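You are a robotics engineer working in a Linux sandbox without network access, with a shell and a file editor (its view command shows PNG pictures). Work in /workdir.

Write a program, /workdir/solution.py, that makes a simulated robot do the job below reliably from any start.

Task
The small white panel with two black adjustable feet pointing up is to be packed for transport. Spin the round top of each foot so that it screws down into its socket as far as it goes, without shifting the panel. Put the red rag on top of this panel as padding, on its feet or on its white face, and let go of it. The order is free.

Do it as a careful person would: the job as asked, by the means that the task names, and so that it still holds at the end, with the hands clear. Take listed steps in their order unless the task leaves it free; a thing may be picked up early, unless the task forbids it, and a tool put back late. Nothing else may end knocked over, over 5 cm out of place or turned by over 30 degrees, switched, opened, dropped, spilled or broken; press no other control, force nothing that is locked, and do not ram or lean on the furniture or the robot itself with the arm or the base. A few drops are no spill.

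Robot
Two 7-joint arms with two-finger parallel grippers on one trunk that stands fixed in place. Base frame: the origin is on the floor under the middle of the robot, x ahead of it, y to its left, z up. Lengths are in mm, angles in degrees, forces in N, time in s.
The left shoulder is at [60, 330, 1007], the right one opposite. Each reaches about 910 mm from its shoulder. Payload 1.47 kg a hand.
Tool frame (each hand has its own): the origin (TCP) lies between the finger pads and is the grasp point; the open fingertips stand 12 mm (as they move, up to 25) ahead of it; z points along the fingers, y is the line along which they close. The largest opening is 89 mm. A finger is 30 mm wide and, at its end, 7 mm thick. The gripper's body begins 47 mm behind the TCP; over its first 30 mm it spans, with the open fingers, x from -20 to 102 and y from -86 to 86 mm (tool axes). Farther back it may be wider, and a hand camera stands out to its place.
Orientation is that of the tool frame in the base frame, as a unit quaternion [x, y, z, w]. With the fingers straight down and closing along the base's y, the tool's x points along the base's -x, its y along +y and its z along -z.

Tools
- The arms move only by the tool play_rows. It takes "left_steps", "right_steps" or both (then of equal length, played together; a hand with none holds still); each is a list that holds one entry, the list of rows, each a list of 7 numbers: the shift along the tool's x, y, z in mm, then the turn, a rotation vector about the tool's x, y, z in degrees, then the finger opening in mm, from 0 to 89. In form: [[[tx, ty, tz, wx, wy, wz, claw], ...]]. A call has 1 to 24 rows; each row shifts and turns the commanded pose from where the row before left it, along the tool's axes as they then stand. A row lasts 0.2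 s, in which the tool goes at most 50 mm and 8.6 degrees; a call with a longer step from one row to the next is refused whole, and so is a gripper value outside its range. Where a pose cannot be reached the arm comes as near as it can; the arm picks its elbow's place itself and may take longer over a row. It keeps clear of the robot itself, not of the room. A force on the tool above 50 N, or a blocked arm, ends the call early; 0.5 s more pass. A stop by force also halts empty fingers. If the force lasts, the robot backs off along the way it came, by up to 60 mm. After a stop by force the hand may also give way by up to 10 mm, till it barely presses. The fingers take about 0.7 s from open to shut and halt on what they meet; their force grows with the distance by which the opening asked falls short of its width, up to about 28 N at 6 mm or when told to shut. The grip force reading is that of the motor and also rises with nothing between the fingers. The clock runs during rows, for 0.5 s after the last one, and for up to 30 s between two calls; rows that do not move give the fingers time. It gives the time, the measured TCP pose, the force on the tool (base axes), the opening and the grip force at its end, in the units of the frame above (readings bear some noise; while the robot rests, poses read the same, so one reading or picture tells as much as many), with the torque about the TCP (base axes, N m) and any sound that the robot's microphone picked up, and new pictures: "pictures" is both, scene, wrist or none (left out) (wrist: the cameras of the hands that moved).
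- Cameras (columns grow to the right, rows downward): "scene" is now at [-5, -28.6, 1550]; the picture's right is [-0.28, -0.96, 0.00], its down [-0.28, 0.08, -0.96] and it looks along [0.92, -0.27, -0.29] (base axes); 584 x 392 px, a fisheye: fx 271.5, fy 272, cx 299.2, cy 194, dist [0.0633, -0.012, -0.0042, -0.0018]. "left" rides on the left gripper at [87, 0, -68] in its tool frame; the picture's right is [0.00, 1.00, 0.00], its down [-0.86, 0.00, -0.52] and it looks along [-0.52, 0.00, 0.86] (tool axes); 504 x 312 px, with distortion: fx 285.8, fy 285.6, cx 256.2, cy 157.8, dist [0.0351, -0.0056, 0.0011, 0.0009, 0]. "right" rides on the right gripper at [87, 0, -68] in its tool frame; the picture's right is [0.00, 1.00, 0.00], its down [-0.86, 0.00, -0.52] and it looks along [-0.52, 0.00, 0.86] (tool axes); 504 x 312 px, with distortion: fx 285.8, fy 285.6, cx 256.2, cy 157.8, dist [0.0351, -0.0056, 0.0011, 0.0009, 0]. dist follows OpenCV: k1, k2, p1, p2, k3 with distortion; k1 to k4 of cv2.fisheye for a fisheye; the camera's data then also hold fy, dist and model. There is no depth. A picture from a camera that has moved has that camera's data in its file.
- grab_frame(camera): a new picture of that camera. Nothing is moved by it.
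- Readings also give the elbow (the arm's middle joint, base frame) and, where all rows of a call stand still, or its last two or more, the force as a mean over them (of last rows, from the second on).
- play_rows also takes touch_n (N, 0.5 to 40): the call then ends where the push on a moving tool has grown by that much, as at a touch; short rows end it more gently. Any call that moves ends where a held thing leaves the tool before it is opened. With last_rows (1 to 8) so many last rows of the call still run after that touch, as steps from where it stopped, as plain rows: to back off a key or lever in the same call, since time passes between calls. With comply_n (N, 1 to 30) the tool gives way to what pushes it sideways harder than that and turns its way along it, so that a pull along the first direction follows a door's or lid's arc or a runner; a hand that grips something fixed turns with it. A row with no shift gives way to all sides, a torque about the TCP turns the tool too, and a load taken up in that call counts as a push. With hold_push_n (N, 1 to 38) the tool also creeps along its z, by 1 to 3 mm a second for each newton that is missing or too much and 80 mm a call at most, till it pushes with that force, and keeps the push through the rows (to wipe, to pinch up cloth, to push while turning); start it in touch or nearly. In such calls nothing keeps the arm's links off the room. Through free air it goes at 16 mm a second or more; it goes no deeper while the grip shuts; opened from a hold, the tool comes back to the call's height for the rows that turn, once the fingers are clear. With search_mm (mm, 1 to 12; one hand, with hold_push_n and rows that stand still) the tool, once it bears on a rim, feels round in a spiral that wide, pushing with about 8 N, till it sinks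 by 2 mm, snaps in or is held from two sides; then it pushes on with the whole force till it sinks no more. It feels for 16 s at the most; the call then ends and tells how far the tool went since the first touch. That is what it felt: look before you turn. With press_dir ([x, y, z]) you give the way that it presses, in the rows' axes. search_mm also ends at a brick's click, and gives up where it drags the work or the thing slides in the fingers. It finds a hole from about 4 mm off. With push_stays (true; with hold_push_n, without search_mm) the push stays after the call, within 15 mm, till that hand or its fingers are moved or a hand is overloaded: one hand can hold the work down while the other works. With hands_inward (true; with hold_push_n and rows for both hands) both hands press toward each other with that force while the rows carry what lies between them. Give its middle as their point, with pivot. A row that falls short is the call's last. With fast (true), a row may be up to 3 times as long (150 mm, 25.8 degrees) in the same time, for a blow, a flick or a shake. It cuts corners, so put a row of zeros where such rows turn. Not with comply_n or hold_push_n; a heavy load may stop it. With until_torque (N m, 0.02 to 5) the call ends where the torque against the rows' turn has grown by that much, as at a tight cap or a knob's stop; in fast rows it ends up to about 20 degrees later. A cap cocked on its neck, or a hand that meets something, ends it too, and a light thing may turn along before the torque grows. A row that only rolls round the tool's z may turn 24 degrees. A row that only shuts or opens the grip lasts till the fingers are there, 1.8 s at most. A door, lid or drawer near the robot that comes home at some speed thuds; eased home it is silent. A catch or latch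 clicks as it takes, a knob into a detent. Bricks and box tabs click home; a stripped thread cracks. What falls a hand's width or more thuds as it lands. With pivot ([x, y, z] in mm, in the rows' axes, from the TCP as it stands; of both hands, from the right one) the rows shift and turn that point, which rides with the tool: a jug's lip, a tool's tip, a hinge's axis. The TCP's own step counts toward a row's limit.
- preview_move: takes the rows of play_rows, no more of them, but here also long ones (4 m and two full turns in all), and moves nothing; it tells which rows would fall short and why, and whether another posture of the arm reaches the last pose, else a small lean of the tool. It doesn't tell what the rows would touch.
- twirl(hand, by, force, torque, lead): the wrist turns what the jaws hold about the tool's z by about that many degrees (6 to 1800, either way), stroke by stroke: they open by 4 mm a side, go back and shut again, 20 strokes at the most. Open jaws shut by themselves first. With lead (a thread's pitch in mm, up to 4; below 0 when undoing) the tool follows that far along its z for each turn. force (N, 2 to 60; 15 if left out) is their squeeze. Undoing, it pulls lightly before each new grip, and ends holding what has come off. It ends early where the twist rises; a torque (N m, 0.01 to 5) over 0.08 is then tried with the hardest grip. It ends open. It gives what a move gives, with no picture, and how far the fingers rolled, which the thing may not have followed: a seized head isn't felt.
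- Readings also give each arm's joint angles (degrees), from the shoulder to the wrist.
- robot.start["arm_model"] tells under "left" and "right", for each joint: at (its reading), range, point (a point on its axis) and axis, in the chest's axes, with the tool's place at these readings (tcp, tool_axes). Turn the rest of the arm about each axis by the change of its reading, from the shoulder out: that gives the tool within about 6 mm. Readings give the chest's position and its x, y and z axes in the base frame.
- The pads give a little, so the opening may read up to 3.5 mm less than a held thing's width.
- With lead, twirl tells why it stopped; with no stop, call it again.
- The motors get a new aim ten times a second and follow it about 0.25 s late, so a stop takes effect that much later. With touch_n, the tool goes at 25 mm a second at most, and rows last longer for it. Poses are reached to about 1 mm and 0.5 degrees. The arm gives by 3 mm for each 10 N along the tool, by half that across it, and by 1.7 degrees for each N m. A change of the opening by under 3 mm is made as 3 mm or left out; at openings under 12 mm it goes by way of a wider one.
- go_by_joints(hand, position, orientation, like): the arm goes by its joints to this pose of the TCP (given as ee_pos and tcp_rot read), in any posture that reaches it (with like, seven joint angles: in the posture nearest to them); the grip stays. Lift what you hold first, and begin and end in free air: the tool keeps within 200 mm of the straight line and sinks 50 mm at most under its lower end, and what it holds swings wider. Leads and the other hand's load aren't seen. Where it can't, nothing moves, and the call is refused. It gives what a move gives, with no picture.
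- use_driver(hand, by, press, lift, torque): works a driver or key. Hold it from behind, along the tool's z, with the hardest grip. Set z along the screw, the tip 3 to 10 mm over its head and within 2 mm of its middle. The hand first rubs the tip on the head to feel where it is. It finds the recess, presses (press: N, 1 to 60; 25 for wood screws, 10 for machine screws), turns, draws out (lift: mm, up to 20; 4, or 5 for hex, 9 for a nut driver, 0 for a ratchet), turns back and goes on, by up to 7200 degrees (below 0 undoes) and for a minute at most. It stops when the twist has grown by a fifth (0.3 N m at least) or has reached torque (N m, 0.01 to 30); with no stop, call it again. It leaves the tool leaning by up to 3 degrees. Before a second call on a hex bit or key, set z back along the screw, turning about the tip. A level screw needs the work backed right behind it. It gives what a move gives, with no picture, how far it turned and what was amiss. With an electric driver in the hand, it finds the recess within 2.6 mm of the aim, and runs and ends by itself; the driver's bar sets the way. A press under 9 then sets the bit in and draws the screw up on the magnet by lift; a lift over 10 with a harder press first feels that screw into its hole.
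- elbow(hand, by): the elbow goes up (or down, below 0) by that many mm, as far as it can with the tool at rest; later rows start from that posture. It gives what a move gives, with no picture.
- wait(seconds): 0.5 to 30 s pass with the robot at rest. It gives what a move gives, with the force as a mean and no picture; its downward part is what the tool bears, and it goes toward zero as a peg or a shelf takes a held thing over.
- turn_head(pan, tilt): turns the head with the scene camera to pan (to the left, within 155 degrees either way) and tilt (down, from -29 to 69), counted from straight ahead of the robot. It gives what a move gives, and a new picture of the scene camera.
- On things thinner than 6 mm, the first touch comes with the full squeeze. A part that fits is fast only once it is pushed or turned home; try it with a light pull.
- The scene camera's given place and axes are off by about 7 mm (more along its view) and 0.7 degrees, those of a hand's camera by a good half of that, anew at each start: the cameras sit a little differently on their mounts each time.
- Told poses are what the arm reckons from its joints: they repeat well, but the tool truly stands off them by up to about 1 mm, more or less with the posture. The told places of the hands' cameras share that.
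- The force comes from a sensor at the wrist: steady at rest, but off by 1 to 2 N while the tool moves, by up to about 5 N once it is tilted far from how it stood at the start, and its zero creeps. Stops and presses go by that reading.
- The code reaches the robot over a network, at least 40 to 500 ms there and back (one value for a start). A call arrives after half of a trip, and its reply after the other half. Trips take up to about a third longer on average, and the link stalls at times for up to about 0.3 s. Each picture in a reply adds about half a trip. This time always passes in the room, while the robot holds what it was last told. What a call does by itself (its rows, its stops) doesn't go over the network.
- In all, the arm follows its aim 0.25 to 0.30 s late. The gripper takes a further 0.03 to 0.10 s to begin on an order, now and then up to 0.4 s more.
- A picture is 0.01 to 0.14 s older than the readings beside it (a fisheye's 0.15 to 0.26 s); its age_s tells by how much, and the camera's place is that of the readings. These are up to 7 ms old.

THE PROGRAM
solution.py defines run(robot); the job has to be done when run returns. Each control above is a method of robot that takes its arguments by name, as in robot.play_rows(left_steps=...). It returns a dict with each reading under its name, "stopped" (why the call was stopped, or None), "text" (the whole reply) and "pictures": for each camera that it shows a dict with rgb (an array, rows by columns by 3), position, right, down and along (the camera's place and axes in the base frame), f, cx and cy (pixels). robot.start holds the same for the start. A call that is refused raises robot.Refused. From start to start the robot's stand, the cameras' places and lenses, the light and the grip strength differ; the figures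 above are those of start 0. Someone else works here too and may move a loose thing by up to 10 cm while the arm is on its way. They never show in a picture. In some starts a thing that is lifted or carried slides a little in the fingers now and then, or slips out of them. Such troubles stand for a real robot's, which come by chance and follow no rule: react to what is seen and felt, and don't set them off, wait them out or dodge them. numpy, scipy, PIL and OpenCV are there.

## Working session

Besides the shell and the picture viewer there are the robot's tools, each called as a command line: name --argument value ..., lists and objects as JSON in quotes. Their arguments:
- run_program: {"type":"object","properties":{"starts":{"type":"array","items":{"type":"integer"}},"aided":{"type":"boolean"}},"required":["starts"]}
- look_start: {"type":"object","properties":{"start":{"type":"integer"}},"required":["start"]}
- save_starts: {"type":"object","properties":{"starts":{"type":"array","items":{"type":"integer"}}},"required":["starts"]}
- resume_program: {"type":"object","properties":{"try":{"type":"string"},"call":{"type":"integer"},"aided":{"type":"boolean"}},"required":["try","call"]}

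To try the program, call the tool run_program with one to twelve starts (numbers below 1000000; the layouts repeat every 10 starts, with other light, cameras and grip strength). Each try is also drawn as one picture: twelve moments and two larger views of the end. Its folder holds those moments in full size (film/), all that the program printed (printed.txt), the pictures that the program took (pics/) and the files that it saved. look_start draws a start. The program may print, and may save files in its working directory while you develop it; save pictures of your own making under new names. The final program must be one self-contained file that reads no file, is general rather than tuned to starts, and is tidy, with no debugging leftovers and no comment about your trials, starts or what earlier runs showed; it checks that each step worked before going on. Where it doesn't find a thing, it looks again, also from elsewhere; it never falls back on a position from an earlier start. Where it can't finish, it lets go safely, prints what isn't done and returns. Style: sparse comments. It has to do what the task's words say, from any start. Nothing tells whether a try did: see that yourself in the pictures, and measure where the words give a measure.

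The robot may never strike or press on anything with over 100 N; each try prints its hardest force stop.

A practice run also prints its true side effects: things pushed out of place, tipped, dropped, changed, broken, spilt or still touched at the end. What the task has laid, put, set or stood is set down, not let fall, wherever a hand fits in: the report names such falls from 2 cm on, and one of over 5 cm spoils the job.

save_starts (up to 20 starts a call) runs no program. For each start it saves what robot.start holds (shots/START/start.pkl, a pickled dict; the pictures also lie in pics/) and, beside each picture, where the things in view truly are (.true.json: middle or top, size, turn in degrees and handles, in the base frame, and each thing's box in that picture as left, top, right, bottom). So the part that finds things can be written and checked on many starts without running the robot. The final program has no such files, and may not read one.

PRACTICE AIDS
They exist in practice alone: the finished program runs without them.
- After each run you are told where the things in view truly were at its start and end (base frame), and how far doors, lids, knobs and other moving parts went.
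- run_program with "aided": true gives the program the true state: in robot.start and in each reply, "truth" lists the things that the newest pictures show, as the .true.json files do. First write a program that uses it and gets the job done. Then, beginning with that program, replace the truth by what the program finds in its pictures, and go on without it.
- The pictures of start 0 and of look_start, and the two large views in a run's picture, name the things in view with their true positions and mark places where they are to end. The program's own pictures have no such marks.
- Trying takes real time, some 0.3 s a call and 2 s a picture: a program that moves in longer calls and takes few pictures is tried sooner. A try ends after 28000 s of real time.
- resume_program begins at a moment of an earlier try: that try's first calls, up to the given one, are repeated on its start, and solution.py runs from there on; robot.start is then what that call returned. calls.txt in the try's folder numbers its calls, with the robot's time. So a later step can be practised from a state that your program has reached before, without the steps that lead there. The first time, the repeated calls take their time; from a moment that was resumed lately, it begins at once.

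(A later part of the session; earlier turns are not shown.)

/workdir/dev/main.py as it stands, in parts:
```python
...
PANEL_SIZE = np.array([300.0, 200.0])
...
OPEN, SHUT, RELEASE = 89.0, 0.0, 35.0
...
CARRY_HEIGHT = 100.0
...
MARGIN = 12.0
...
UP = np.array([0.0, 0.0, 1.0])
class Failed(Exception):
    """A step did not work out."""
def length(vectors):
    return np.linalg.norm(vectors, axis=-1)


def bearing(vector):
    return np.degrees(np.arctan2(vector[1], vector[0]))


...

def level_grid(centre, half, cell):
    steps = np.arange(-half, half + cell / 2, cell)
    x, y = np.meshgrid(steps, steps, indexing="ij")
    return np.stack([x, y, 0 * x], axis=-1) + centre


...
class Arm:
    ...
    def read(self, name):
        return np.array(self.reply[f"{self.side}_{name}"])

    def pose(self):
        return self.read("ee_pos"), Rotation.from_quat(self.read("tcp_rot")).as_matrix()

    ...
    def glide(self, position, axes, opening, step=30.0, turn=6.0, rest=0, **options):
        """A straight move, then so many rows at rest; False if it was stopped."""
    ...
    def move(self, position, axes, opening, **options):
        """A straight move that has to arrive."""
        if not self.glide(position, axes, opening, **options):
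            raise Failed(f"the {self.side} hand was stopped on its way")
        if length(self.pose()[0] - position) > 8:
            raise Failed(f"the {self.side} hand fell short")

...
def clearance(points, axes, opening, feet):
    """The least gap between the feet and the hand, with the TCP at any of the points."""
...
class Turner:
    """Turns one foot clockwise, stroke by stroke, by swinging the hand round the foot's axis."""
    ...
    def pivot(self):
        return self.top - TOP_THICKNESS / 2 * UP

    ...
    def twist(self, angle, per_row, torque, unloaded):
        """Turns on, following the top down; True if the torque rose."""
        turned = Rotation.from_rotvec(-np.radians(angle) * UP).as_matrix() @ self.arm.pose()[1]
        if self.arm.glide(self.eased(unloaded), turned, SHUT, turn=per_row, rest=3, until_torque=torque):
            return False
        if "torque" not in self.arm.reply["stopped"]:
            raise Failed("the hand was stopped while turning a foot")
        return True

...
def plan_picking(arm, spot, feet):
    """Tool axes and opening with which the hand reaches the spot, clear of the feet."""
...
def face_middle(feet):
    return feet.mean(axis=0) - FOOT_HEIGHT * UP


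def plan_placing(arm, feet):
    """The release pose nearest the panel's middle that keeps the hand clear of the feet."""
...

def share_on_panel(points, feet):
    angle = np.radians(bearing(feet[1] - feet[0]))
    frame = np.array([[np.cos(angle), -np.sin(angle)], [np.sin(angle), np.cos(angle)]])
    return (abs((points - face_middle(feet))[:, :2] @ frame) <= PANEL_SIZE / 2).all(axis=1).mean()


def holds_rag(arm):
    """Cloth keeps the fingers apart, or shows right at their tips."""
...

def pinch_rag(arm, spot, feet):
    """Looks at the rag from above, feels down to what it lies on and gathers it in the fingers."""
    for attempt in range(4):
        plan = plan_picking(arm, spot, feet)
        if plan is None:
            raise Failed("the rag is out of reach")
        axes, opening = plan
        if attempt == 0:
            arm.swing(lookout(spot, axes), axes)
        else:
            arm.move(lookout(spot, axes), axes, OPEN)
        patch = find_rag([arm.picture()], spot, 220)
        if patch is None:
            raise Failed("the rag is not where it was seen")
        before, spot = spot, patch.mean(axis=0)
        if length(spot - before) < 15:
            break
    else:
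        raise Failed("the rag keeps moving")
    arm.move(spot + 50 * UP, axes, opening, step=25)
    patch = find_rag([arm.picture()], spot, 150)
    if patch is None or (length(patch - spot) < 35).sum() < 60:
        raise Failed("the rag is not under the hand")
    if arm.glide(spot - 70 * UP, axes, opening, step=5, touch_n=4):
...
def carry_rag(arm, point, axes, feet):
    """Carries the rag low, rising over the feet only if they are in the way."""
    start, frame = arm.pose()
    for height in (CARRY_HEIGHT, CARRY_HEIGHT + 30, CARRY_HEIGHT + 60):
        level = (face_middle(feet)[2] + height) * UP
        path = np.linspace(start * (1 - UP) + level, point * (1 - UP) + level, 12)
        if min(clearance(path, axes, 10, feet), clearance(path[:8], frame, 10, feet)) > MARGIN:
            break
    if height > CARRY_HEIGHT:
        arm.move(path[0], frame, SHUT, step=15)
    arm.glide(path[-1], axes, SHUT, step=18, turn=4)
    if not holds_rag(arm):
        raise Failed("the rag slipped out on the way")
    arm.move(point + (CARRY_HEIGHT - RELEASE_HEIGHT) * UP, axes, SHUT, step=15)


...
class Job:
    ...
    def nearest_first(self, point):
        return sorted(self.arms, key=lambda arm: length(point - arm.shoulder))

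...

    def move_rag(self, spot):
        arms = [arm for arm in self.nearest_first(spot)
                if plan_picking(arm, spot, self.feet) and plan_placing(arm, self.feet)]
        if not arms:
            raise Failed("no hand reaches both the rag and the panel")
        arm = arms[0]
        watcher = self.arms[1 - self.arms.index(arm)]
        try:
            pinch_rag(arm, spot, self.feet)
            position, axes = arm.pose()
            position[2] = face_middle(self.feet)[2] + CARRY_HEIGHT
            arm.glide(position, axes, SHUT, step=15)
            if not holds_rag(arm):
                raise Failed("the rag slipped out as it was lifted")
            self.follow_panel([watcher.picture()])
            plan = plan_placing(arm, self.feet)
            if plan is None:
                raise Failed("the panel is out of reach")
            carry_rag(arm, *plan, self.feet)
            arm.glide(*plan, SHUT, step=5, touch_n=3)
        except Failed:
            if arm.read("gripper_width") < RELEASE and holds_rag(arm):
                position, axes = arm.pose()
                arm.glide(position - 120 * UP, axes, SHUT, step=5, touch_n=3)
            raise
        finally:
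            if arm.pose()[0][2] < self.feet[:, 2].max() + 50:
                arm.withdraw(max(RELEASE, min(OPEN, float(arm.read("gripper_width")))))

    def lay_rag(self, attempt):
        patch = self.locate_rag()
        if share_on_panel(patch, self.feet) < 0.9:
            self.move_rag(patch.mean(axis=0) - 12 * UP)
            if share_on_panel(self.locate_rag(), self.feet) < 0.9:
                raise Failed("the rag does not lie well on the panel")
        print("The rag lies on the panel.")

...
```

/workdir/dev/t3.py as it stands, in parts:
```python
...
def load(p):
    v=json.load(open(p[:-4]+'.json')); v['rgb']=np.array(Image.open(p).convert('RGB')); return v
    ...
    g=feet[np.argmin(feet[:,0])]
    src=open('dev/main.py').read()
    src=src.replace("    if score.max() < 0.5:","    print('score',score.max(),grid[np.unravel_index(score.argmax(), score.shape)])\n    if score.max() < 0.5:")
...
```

View /workdir/runs/011_start10/film.png

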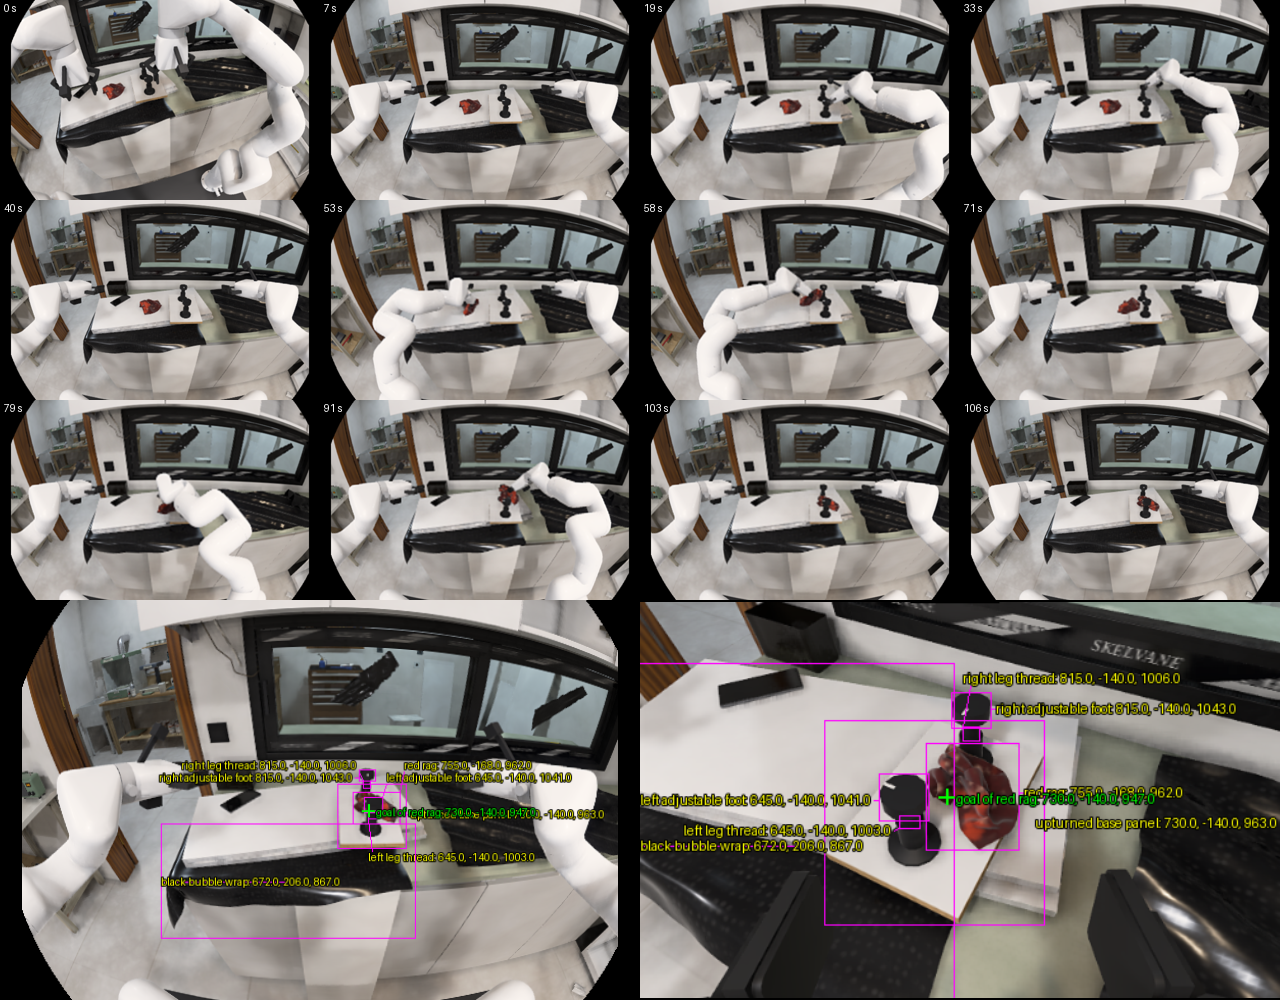

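```bash
cd /workdir; python3 - <<'EOF'
s = open('dev/main.py').read()
def rep(a, b):
    global s
    assert s.count(a) == 1, (s.count(a), a)
    s = s.replace(a, b)

rep('''def level_grid(centre, half, cell):''', '''def level_turn(angle):
    return Rotation.from_rotvec(np.radians(angle) * UP).as_matrix()


def level_grid(centre, half, cell):''')
rep('''Rotation.from_rotvec(-np.radians(angle) * UP).as_matrix() @ self.arm.pose()[1]''', '''level_turn(-angle) @ self.arm.pose()[1]''')
rep('''    angle = np.radians(bearing(feet[1] - feet[0]))
    frame = np.array([[np.cos(angle), -np.sin(angle)], [np.sin(angle), np.cos(angle)]])
    return (abs((points - face_middle(feet))[:, :2] @ frame) <= PANEL_SIZE / 2).all(axis=1).mean()
''', '''    local = (points - face_middle(feet)) @ level_turn(bearing(feet[1] - feet[0]))
    return (abs(local[:, :2]) <= PANEL_SIZE / 2).all(axis=1).mean()
''')
rep('''def share_on_panel(points, feet):''', '''def pinch_spot(patch, side):
    """The middle of the rag's half on that side; with no side, of the whole rag."""
    along = patch @ side
    return patch[along >= np.median(along)].mean(axis=0)


def plan_side(arm, patch, feet):
    """The side by which this hand takes the rag so that it lands mid-panel; None if it cannot."""
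    picking, placing = plan_picking(arm, patch.mean(axis=0), feet), plan_placing(arm, feet)
    if picking is None or placing is None:
        return None
    (pick_axes, _), (point, place_axes) = picking, placing
    side = level_turn(bearing(pick_axes[:, 2]) - bearing(place_axes[:, 2])) @ (point - face_middle(feet))
    return side if plan_picking(arm, pinch_spot(patch, side), feet) else np.zeros(3)


def share_on_panel(points, feet):''')
rep('''def pinch_rag(arm, spot, feet):
    """Looks at the rag from above, feels down to what it lies on and gathers it in the fingers."""
''', '''def pinch_rag(arm, patch, side, feet):
    """Looks at the rag from above, feels down to what it lies on and gathers it in the fingers."""
    spot = pinch_spot(patch, side)
''')
rep('''        before, spot = spot, patch.mean(axis=0)
''', '''        before, spot = spot, pinch_spot(patch, side)
''')
rep('''    start, frame = arm.pose()
    for height in (CARRY_HEIGHT, CARRY_HEIGHT + 30, CARRY_HEIGHT + 60):
        level = (face_middle(feet)[2] + height) * UP
        path = np.linspace(start * (1 - UP) + level, point * (1 - UP) + level, 12)
        if min(clearance(path, axes, 10, feet), clearance(path[:8], frame, 10, feet)) > MARGIN:
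            break
''', '''    start, frame = arm.pose()
    spins = np.linspace(0, Rotation.from_matrix(frame.T @ axes).as_rotvec(), 16)
    frames = frame @ Rotation.from_rotvec(spins).as_matrix()
    for height in (CARRY_HEIGHT, CARRY_HEIGHT + 30, CARRY_HEIGHT + 60):
        level = (face_middle(feet)[2] + height) * UP
        path = np.linspace(start * (1 - UP) + level, point * (1 - UP) + level, len(frames))
        if min(clearance(*pose, 10, feet) for pose in zip(path, frames)) > MARGIN:
            break
''')
rep('''    def move_rag(self, spot):
        arms = [arm for arm in self.nearest_first(spot)
                if plan_picking(arm, spot, self.feet) and plan_placing(arm, self.feet)]
        if not arms:
            raise Failed("no hand reaches both the rag and the panel")
        arm = arms[0]
        watcher = self.arms[1 - self.arms.index(arm)]
        try:
            pinch_rag(arm, spot, self.feet)
''', '''    def move_rag(self, patch):
        for arm in self.nearest_first(patch.mean(axis=0)):
            side = plan_side(arm, patch, self.feet)
            if side is not None:
                break
        else:
            raise Failed("no hand reaches both the rag and the panel")
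        watcher = self.arms[1 - self.arms.index(arm)]
        try:
            pinch_rag(arm, patch, side, self.feet)
''')
rep('''self.move_rag(patch.mean(axis=0) - 12 * UP)''', '''self.move_rag(patch - 12 * UP)''')
open('dev/main.py', 'w').write(s)
EOF
cat > dev/t6.py <<'EOF'
import sys,pickle,time,numpy as np
sys.path.insert(0,'dev')
import main as M
class R: start=pickle.load(open('shots/0/start.pkl','rb'))
job=M.Job(R); r,l=job.arms
disc=M.level_grid(np.zeros(3),70,4).reshape(-1,3); disc=disc[M.length(disc)<70]
for c in [(730,-140),(780,-90),(730,-90),(780,-140),(830,-90),(680,-40),(680,-190),(730,10)]:
    feet=np.array([[c[0]-85,c[1],1045.],[c[0]+85,c[1],1045.]]); o=[]
    arm=job.nearest_first(feet.mean(0))[0]
    for f in feet:
        try: t=M.Turner(arm,f); o.append((t.pitch,t.half))
        except M.Failed: o.append(None)
    t0=time.time(); pl=M.plan_placing(l,feet); dt=time.time()-t0
    res=''
    for d in [(0,0),(100,0),(70,70),(0,100),(-70,70),(-100,0),(-70,-70),(0,-100),(70,-70)]:
        patch=disc+[c[0]+24+d[0],c[1]+241+d[1],945]; ch='-'
        for a in job.nearest_first(patch.mean(0)):
            s=M.plan_side(a,patch,feet)
            if s is not None: ch=a.side[0] if s.any() else a.side[0].upper(); break
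        res+=ch
    print(c,arm.side,o,None if pl is None else ((pl[0]-M.face_middle(feet)).round(),round(M.bearing(pl[1][:,2]))),'%.1fs'%dt,res)
print(min(pickle.load(open(f'shots/{s}/start.pkl','rb'))[h+'_ee_pos'][2] for s in range(20) for h in('left','right')))
EOF
python3 dev/t6.py
```

```text
(730, -140) right [(50, 30), (50, 30)] (array([ 0., 42., 42.]), -73) 0.3s lllllllll
(780, -90) right [(50, 30), (38, 20)] (array([14., 42., 42.]), -57) 0.3s lllllllll
(730, -90) right [(50, 30), (50, 30)] (array([ 7., 42., 42.]), -69) 0.4s lllllllll
(780, -140) right [(50, 30), (42, 25)] (array([ 7., 49., 42.]), -60) 0.4s l-lllllll
(830, -90) right [(50, 30), None] None 0.6s -----rr--
(680, -40) right [(50, 30), (50, 30)] (array([14., 42., 42.]), -57) 0.4s lllllllll
(680, -190) right [(50, 30), (50, 30)] (array([ 7., 35., 42.]), -78) 0.3s llllllrrr
(730, 10) left [(50, 30), (42, 30)] (array([14., 42., 42.]), -62) 0.4s lllllllll
1183.4
```

```bash
cd /workdir; sed -n '1,36p;186,400p' dev/main.py; python3 -m pyflakes dev/main.py 2>&1 | head; awk 'length>120' dev/main.py
```

```text
"""Screw down both adjustable feet of the white panel, then lay the red rag between them.

Lengths are in mm, angles in degrees. A foot's place is the middle of its top face.
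"""
import cv2
import numpy as np
from scipy.spatial.transform import Rotation

PANEL_SIZE = np.array([300.0, 200.0])
FOOT_SPACING = 170.0
FOOT_HEIGHT = 100.0
TOP_RADIUS = 26.5
TOP_THICKNESS = 17.0
SOCKET_RADIUS = 17.5
FLANGE_RADIUS = 36.0

OPEN, SHUT, RELEASE = 89.0, 0.0, 35.0
LOOK_BACK = 40.0
TURN_PER_ROW = 0.7
STOP_TORQUE = 0.1
HOLD_DOWN = 10.0
YIELD_PER_NEWTON = 0.2
MOST_TURN = 1080.0
CARRY_HEIGHT = 100.0
RELEASE_HEIGHT = 42.0
MARGIN = 12.0
ATTEMPTS = 4
# Ways to look over the work: turn to the left, head tilt, height of the hands.
OUTLOOKS = [(0, 35, 1250), (0, 45, 1320), (25, 35, 1280), (-25, 35, 1280)]
# Ways to work a foot, best first: pitch of the fingers, half the swing of a stroke.
STROKES = [(50, 30), (46, 30), (42, 30), (42, 25), (38, 25), (38, 20), (34, 20), (30, 20), (30, 12), (25, 8)]

UP = np.array([0.0, 0.0, 1.0])


class Failed(Exception):


# ---------------------------------------------------------------- moving

class Arm:
    def __init__(self, robot, side):
        self.robot, self.side, self.reply = robot, side, robot.start
        self.sign = 1 if side == "left" else -1
        model = robot.start["arm_model"][side]
        joints = np.array(model["point"])
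        self.shoulder = robot.start["chest position"] + joints[1] @ robot.start["chest axes"]
        self.span = length(joints[3] - joints[1]) + length(joints[5] - joints[3])
        self.wrist = model["tool_axes"] @ (joints[5] - model["tcp"])

    def read(self, name):
        return np.array(self.reply[f"{self.side}_{name}"])

    def pose(self):
        return self.read("ee_pos"), Rotation.from_quat(self.read("tcp_rot")).as_matrix()

    def picture(self):
        return self.robot.grab_frame(camera=self.side)["pictures"][self.side]

    def reaches(self, points, axes, stretch):
        """Whether the shoulder and wrist stay within that share of the arm's span."""
        x, y, z = ((self.shoulder - np.atleast_2d(points)) @ axes).T
        needed = np.hypot(z - self.wrist[2], np.hypot(x, y) - length(self.wrist[:2]))
        return needed.max() <= stretch * self.span

    def play(self, rows, **options):
        """Plays the rows; False if they were stopped."""
        for first in range(0, len(rows), 24):
            steps = {f"{self.side}_steps": [np.array(rows[first:first + 24], float).tolist()]}
            self.reply = self.robot.play_rows(**steps, **options)
            if self.reply["stopped"]:
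                return False
        return True

    def grip(self, opening):
        self.play([[0] * 6 + [opening]])

    def glide(self, position, axes, opening, step=30.0, turn=6.0, rest=0, **options):
        """A straight move, then so many rows at rest; False if it was stopped."""
        start, frame = self.pose()
        spin = Rotation.from_matrix(frame.T @ axes).as_rotvec()
        count = int(np.ceil(max(1, length(position - start) / step, np.degrees(length(spin)) / turn)))
        rows = []
        for i in range(count):
            shift = (position - start) @ frame @ Rotation.from_rotvec(spin * i / count).as_matrix()
            rows.append([*shift / count, *np.degrees(spin) / count, opening])
        return self.play(rows + [[0] * 6 + [opening]] * rest, **options)

    def move(self, position, axes, opening, **options):
        """A straight move that has to arrive."""
        if not self.glide(position, axes, opening, **options):
            raise Failed(f"the {self.side} hand was stopped on its way")
        if length(self.pose()[0] - position) > 8:
            raise Failed(f"the {self.side} hand fell short")

    def swing(self, position, axes):
        """A move through free air into a posture with the elbow up."""
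        if length(self.pose()[0] - position) < 5:
            return self.move(position, axes, OPEN)
        posture = [float(-self.sign * bearing(position - self.shoulder)), 0, 0, 110, 0, 20, 0]
        try:
            self.reply = self.robot.go_by_joints(
                hand=self.side, position=position.tolist(),
                orientation=Rotation.from_matrix(axes).as_quat().tolist(), like=posture)
        except self.robot.Refused:
            pass
        if length(self.pose()[0] - position) > 5 or self.read("gripper_width") < OPEN - 5:
            self.move(position, axes, OPEN)

    def withdraw(self, opening):
        """Lets go and backs the hand away."""
        if self.read("gripper_width") < opening - 3:
            self.grip(opening)
        position, axes = self.pose()
        self.glide(position + way_out(axes), axes, opening, step=15)


def way_out(axes):
    return 70 * UP - 70 * axes[:, 2]


def clearance(points, axes, opening, feet):
    """The least gap between the feet and the hand, with the TCP at any of the points."""
    depths = np.array([TOP_THICKNESS / 2, 0.45 * FOOT_HEIGHT, 0.75 * FOOT_HEIGHT])
    radii = np.array([TOP_RADIUS + 2, SOCKET_RADIUS, SOCKET_RADIUS])
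    balls = feet[:, None] - depths[:, None] * UP
    local = (balls - np.reshape(points, (-1, 1, 1, 3))) @ axes
    fingers, knuckles = opening / 2 + 12, 51 + 0.39 * opening
    boxes = [([-16, -fingers, -20], [16, fingers, 25]),
             ([-18, -knuckles, -95], [18, knuckles, -30]),
             ([-42, -53, -300], [42, 53, -47]),
             ([0, -25, -130], [102, 25, -47])]
    return min((length(local - np.clip(local, low, high)) - radii).min() for low, high in boxes)


# ---------------------------------------------------------------- the feet

class Turner:
    """Turns one foot clockwise, stroke by stroke, by swinging the hand round the foot's axis."""

    def __init__(self, arm, top):
        self.arm, self.top = arm, top
        self.camera_error = np.zeros(3)
        self.middle_yaw = bearing(top - arm.shoulder)
        strokes = [(pitch, half) for pitch, half in STROKES
                   if arm.reaches(self.pivot(), attitude(self.middle_yaw + half, pitch), 0.965)]
        if not strokes:
            raise Failed("a foot is out of reach")
        self.pitch, self.half = strokes[0]

    def pivot(self):
        return self.top - TOP_THICKNESS / 2 * UP

    def axes(self, offset):
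        return attitude(self.middle_yaw + offset, self.pitch)

    def measure(self, reach):
        """The foot's place and the bearing of its tick, from the hand's camera."""
        error = self.arm.pose()[1] @ self.camera_error
        found = find_top(self.arm.picture(), self.top + error, reach)
        if found is None or abs(found[0][2] - self.top[2]) > reach:
            raise Failed("a foot is not where it was seen")
        return found[0] - error, found[1]

    def look(self, offset):
        axes = self.axes(offset)
        self.arm.move(self.pivot() - LOOK_BACK * axes[:, 2], axes, OPEN, step=15, turn=5, rest=2)
        return self.measure(20)

    def approach(self):
        """Comes up to the foot; seen from both ends of the stroke, it shows the camera's own error."""
        axes = self.axes(0)
        self.arm.swing(self.pivot() - 140 * axes[:, 2], axes)
        self.top, tick = self.measure(45)
        equations, sightings = [np.hstack([np.zeros((3, 3)), 0.05 * np.eye(3)])], [np.zeros(3)]
        for offset in (0, -self.half, self.half):
            self.top, tick = self.look(offset)
            equations.append(np.hstack([np.eye(3), self.arm.pose()[1]]))
            sightings.append(self.top)
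        equations, sightings = np.vstack(equations), np.concatenate(sightings)
        solution = np.linalg.lstsq(equations, sightings, rcond=None)[0]
        if abs(equations @ solution - sightings).max() > 2.5:
            raise Failed("a foot moved while it was measured")
        self.top, self.camera_error = solution[:3], solution[3:]
        return tick

    def take_hold(self):
        """Grips the top by its rim, and gives the force that the free hand read."""
        arm, axes = self.arm, self.axes(self.half)
        arm.move(self.pivot(), axes, OPEN, step=10, rest=1)
        for _ in range(3):
            arm.move(self.pivot(), axes, 2 * TOP_RADIUS + 16, rest=3)
            if length((arm.pose()[0] - self.pivot())[:2]) < 0.6:
                break
        unloaded = arm.read("contact_force")
        arm.play([[0] * 6 + [SHUT]] * 6)
        if abs(arm.read("gripper_width") - 2 * TOP_RADIUS) > 4:
            raise Failed("the fingers did not close on a foot's top")
        for _ in range(2):
            arm.glide(self.eased(unloaded), arm.pose()[1], SHUT, rest=3)
        return unloaded

    def eased(self, unloaded):
        """Where the hand bears straight down on the foot, which holds the panel in place."""
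        push = self.arm.read("contact_force") - unloaded - HOLD_DOWN * UP
        return self.arm.pose()[0] + np.clip(YIELD_PER_NEWTON * push, -1.5, 1.5)

    def twist(self, angle, per_row, torque, unloaded):
        """Turns on, following the top down; True if the torque rose."""
        turned = level_turn(-angle) @ self.arm.pose()[1]
        if self.arm.glide(self.eased(unloaded), turned, SHUT, turn=per_row, rest=3, until_torque=torque):
            return False
        if "torque" not in self.arm.reply["stopped"]:
            raise Failed("the hand was stopped while turning a foot")
        return True

    def stroke(self):
        """One slow stroke; True if it ended on the foot's stop, felt three times running."""
        unloaded = self.take_hold()
        for _ in range(10):
            ahead = bearing(self.arm.pose()[1][:, 2]) - (self.middle_yaw - self.half)
            if ahead < 2:
                return False
            piece = ahead / np.ceil(ahead / (20 * TURN_PER_ROW))
            if self.twist(piece, TURN_PER_ROW, STOP_TORQUE, unloaded):
                if all(self.twist(3, TURN_PER_ROW / 3, 1.5 * STOP_TORQUE, unloaded) for _ in range(2)):
                    return True
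        raise Failed("a foot drags")

    def screw_down(self):
        try:
            tick, total = self.approach(), 0.0
            while total < MOST_TURN:
                seated = self.stroke()
                self.arm.grip(OPEN)
                place, new_tick = self.look(self.half)
                turned = (tick - new_tick + 180) % 360 - 180
                tick, total = new_tick, total + turned
                # Aiming at the same spot each time keeps small shoves from adding up.
                if length((place - self.top)[:2]) < 3:
                    place[:2] = self.top[:2]
                self.top = place
                if seated:
                    print(f"A foot is down at its stop after {total:.0f} degrees.")
                    return
                if turned < self.half:
                    raise Failed("a foot's top did not turn with the hand")
            raise Failed("a foot came to no stop")
        finally:
            if length(self.arm.pose()[0] - self.top) < 100:
                self.arm.withdraw(OPEN)
python3.13: No module named pyflakes
```

```bash
cd /workdir; grep -h STOP runs/01[01]_*/log.txt runs/009_*/log.txt | grep -v twist | sed -E 's/^[0-9]+ t[0-9.]+ //; s/ [lr] \[.*STOP//; s/row [0-9]+//' | sort | uniq -c; python3 - <<'EOF'
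s = open('dev/main.py').read()
def rep(a, b):
    global s
    assert s.count(a) == 1, (s.count(a), a)
    s = s.replace(a, b)
rep("ATTEMPTS = 4", "ATTEMPTS = 6")
rep("arm.move(self.pivot(), axes, OPEN, step=10, rest=1)", "arm.move(self.pivot(), axes, OPEN, step=5, rest=1, touch_n=5)")
rep('''    arm.glide(path[-1], axes, SHUT, step=18, turn=4)
    if not holds_rag(arm):
''', '''    if not (arm.glide(path[-1], axes, SHUT, step=18, turn=4) and holds_rag(arm)):
''')
rep('''            arm.glide(position, axes, SHUT, step=15)
            if not holds_rag(arm):
''', '''            if not (arm.glide(position, axes, SHUT, step=15) and holds_rag(arm)):
''')
rep("Lengths are in mm, angles in degrees. A foot's place is the middle of its top face.",
    "Lengths are in mm, angles in degrees, forces in N, torques in N m.\nA foot's place is the middle of its top face.")
open('dev/main.py', 'w').write(s)
EOF
cp dev/main.py solution.py; python3 -c "import solution"; sed -n '400,660p' solution.py
```

```text
      1 _run>move_rag play_rows stopped in  (right hand): the force on the tool changed by as mu
     12 _run>move_rag>pinch_rag play_rows stopped in  (left hand): the force on the tool changed by as muc
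      2 _run>move_rag>pinch_rag play_rows stopped in  (left hand): the force on the tool changed by as much
      1 _run>move_rag>pinch_rag play_rows stopped in  (right hand): the force on the tool changed by as muc
      4 _run>pinch_rag play_rows stopped in  (left hand): the force on the tool changed by as muc
      8 move_rag>pinch_rag play_rows stopped in  (left hand): the force on the tool changed by as muc
            if length(self.arm.pose()[0] - self.top) < 100:
                self.arm.withdraw(OPEN)


# ---------------------------------------------------------------- the rag

def attitudes(arm, point, pitches):
    toward = bearing(point - arm.shoulder)
    return [attitude(toward + turn, pitch) for turn in (0, -10, 10, -20, 20, -30, 30, -40, 40) for pitch in pitches]


def lookout(point, axes):
    """Where the TCP stands for its camera to face the point."""
    return point + 45 * axes[:, 0] - 170 * axes[:, 2]


def plan_picking(arm, spot, feet):
    """Tool axes and opening with which the hand reaches the spot, clear of the feet."""
    for opening in (OPEN, 60.0):
        for axes in attitudes(arm, spot, (58, 52, 46, 40, 34)):
            path = np.vstack([np.linspace(lookout(spot, axes), spot + 50 * UP, 8),
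                              np.linspace(spot, spot + CARRY_HEIGHT * UP, 8)])
            if arm.reaches(path, axes, 0.98) and clearance(path, axes, opening, feet) > MARGIN:
                return axes, opening
    return None


def face_middle(feet):
    return feet.mean(axis=0) - FOOT_HEIGHT * UP


def plan_placing(arm, feet):
    """The release pose nearest the panel's middle that keeps the hand clear of the feet."""
    middle = face_middle(feet) + RELEASE_HEIGHT * UP
    for point in sorted(level_grid(middle, 56, 7).reshape(-1, 3), key=lambda p: length(p - middle)):
        for axes in attitudes(arm, point, (48, 42, 36)):
            path = np.vstack([np.linspace(point, point + (CARRY_HEIGHT - RELEASE_HEIGHT) * UP, 5),
                              np.linspace(point, point + way_out(axes), 8)])
            if arm.reaches(path, axes, 0.975) and clearance(path, axes, RELEASE, feet) > MARGIN:
                return point, axes
    return None


def pinch_spot(patch, side):
    """The middle of the rag's half on that side; with no side, of the whole rag."""
    along = patch @ side
    return patch[along >= np.median(along)].mean(axis=0)


def plan_side(arm, patch, feet):
    """The side by which this hand takes the rag so that it lands mid-panel; None if it cannot."""
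    picking, placing = plan_picking(arm, patch.mean(axis=0), feet), plan_placing(arm, feet)
    if picking is None or placing is None:
        return None
    (pick_axes, _), (point, place_axes) = picking, placing
    side = level_turn(bearing(pick_axes[:, 2]) - bearing(place_axes[:, 2])) @ (point - face_middle(feet))
    return side if plan_picking(arm, pinch_spot(patch, side), feet) else np.zeros(3)


def share_on_panel(points, feet):
    local = (points - face_middle(feet)) @ level_turn(bearing(feet[1] - feet[0]))
    return (abs(local[:, :2]) <= PANEL_SIZE / 2).all(axis=1).mean()


def holds_rag(arm):
    """Cloth keeps the fingers apart, or shows right at their tips."""
    if arm.read("gripper_width") > 2:
        return True
    position, axes = arm.pose()
    view = arm.picture()
    return sample(view, redness(view), level_grid(position + 35 * axes[:, 2], 12, 2))[0].mean() > 0.3


def pinch_rag(arm, patch, side, feet):
    """Looks at the rag from above, feels down to what it lies on and gathers it in the fingers."""
    spot = pinch_spot(patch, side)
    for attempt in range(4):
        plan = plan_picking(arm, spot, feet)
        if plan is None:
            raise Failed("the rag is out of reach")
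        axes, opening = plan
        if attempt == 0:
            arm.swing(lookout(spot, axes), axes)
        else:
            arm.move(lookout(spot, axes), axes, OPEN)
        patch = find_rag([arm.picture()], spot, 220)
        if patch is None:
            raise Failed("the rag is not where it was seen")
        before, spot = spot, pinch_spot(patch, side)
        if length(spot - before) < 15:
            break
    else:
        raise Failed("the rag keeps moving")
    arm.move(spot + 50 * UP, axes, opening, step=25)
    patch = find_rag([arm.picture()], spot, 150)
    if patch is None or (length(patch - spot) < 35).sum() < 60:
        raise Failed("the rag is not under the hand")
    if arm.glide(spot - 70 * UP, axes, opening, step=5, touch_n=4):
        raise Failed("nothing was felt under the rag")
    # The fingertips advance as they shut, so the hand backs off meanwhile.
    closing = [[0, 0, -back, 0, 0, 0, share * opening] for back, share in ((4, 0.8), (4, 0.5), (3, 0.2))]
    arm.play(closing + [[0] * 6 + [SHUT]] * 4)
    if not holds_rag(arm):
        raise Failed("the fingers caught no cloth")


def carry_rag(arm, point, axes, feet):
    """Carries the rag low, rising over the feet only if they are in the way."""
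    start, frame = arm.pose()
    spins = np.linspace(0, Rotation.from_matrix(frame.T @ axes).as_rotvec(), 16)
    frames = frame @ Rotation.from_rotvec(spins).as_matrix()
    for height in (CARRY_HEIGHT, CARRY_HEIGHT + 30, CARRY_HEIGHT + 60):
        level = (face_middle(feet)[2] + height) * UP
        path = np.linspace(start * (1 - UP) + level, point * (1 - UP) + level, len(frames))
        if min(clearance(*pose, 10, feet) for pose in zip(path, frames)) > MARGIN:
            break
    if height > CARRY_HEIGHT:
        arm.move(path[0], frame, SHUT, step=15)
    if not (arm.glide(path[-1], axes, SHUT, step=18, turn=4) and holds_rag(arm)):
        raise Failed("the rag slipped out on the way")
    arm.move(point + (CARRY_HEIGHT - RELEASE_HEIGHT) * UP, axes, SHUT, step=15)


# ---------------------------------------------------------------- the job

class Job:
    def __init__(self, robot):
        self.robot = robot
        self.arms = [Arm(robot, "right"), Arm(robot, "left")]
        self.feet = None

    def nearest_first(self, point):
        return sorted(self.arms, key=lambda arm: length(point - arm.shoulder))

    def park(self, turn=0, height=OUTLOOKS[0][2]):
        for arm in self.arms:
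            arm.swing(np.array([480.0, 300.0 * arm.sign, height]), attitude(turn - 27 * arm.sign, 21))

    def outlooks(self):
        """Pictures of all three cameras with the hands clear, from one outlook after another."""
        for turn, tilt, height in OUTLOOKS:
            self.park(turn, height)
            scene = self.robot.turn_head(pan=turn, tilt=tilt)["pictures"]["scene"]
            yield [scene] + [arm.picture() for arm in self.arms]

    def ordered(self, feet):
        """The feet in the order that they had before; at first, the nearer one leads."""
        along = feet.mean(axis=0) * (1 - UP) if self.feet is None else self.feet[1] - self.feet[0]
        return feet[np.argsort(feet @ along)]

    def locate_feet(self):
        for views in self.outlooks():
            feet = find_feet(views, np.array([700.0, 0.0, 0.0]), 450, np.arange(820.0, 1200.0, 8.0))
            if feet is not None:
                self.feet = self.ordered(feet)
                return
        raise Failed("the panel's feet were not found")

    def follow_panel(self, views):
        """Keeps the feet's close-up places unless the panel is seen to have been moved."""
        middle = self.feet.mean(axis=0)
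        feet = find_feet(views, middle, 250, middle[2] + np.arange(-8.0, 9.0, 4.0))
        if feet is not None and length((self.ordered(feet) - self.feet)[:, :2]).min() > 25:
            self.feet = self.ordered(feet)

    def locate_rag(self):
        for views in self.outlooks():
            self.follow_panel(views)
            patch = find_rag(views, face_middle(self.feet) + 12 * UP, 500)
            if patch is not None:
                return patch
        raise Failed("the rag was not found")

    def screw_down(self, index, attempt):
        if self.feet is None or attempt > 0:
            self.locate_feet()
        turner = Turner(self.nearest_first(self.feet.mean(axis=0))[0], self.feet[index])
        turner.screw_down()
        self.feet[index] = turner.top

    def move_rag(self, patch):
        for arm in self.nearest_first(patch.mean(axis=0)):
            side = plan_side(arm, patch, self.feet)
            if side is not None:
                break
        else:
            raise Failed("no hand reaches both the rag and the panel")
        watcher = self.arms[1 - self.arms.index(arm)]
        try:
            pinch_rag(arm, patch, side, self.feet)
            position, axes = arm.pose()
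            position[2] = face_middle(self.feet)[2] + CARRY_HEIGHT
            if not (arm.glide(position, axes, SHUT, step=15) and holds_rag(arm)):
                raise Failed("the rag slipped out as it was lifted")
            self.follow_panel([watcher.picture()])
            plan = plan_placing(arm, self.feet)
            if plan is None:
                raise Failed("the panel is out of reach")
            carry_rag(arm, *plan, self.feet)
            arm.glide(*plan, SHUT, step=5, touch_n=3)
        except Failed:
            if arm.read("gripper_width") < RELEASE and holds_rag(arm):
                position, axes = arm.pose()
                arm.glide(position - 120 * UP, axes, SHUT, step=5, touch_n=3)
            raise
        finally:
            if arm.pose()[0][2] < self.feet[:, 2].max() + 50:
                arm.withdraw(max(RELEASE, min(OPEN, float(arm.read("gripper_width")))))

    def lay_rag(self, attempt):
        patch = self.locate_rag()
        if share_on_panel(patch, self.feet) < 0.9:
            self.move_rag(patch - 12 * UP)
            if share_on_panel(self.locate_rag(), self.feet) < 0.9:
                raise Failed("the rag does not lie well on the panel")
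        print("The rag lies on the panel.")

    def persist(self, step):
        """Tries a step a few times; gives why it failed, or None."""
        for attempt in range(ATTEMPTS):
            try:
                return step(attempt)
            except (Failed, self.robot.Refused) as trouble:
                reason = str(trouble)
                print(f"Attempt {attempt + 1}: {reason}.")
        return reason


def run(robot):
    job = Job(robot)
    undone = {
        "screwing down the nearer foot": job.persist(lambda attempt: job.screw_down(0, attempt)),
        "screwing down the farther foot": job.persist(lambda attempt: job.screw_down(1, attempt)),
        "laying the rag on the panel": "the panel was not found" if job.feet is None else job.persist(job.lay_rag),
    }
    if any(undone.values()):
        undone["drawing the hands clear"] = job.persist(lambda attempt: job.park())
    for step, reason in undone.items():
        if reason:
            print(f"Not done: {step} ({reason}).")
```

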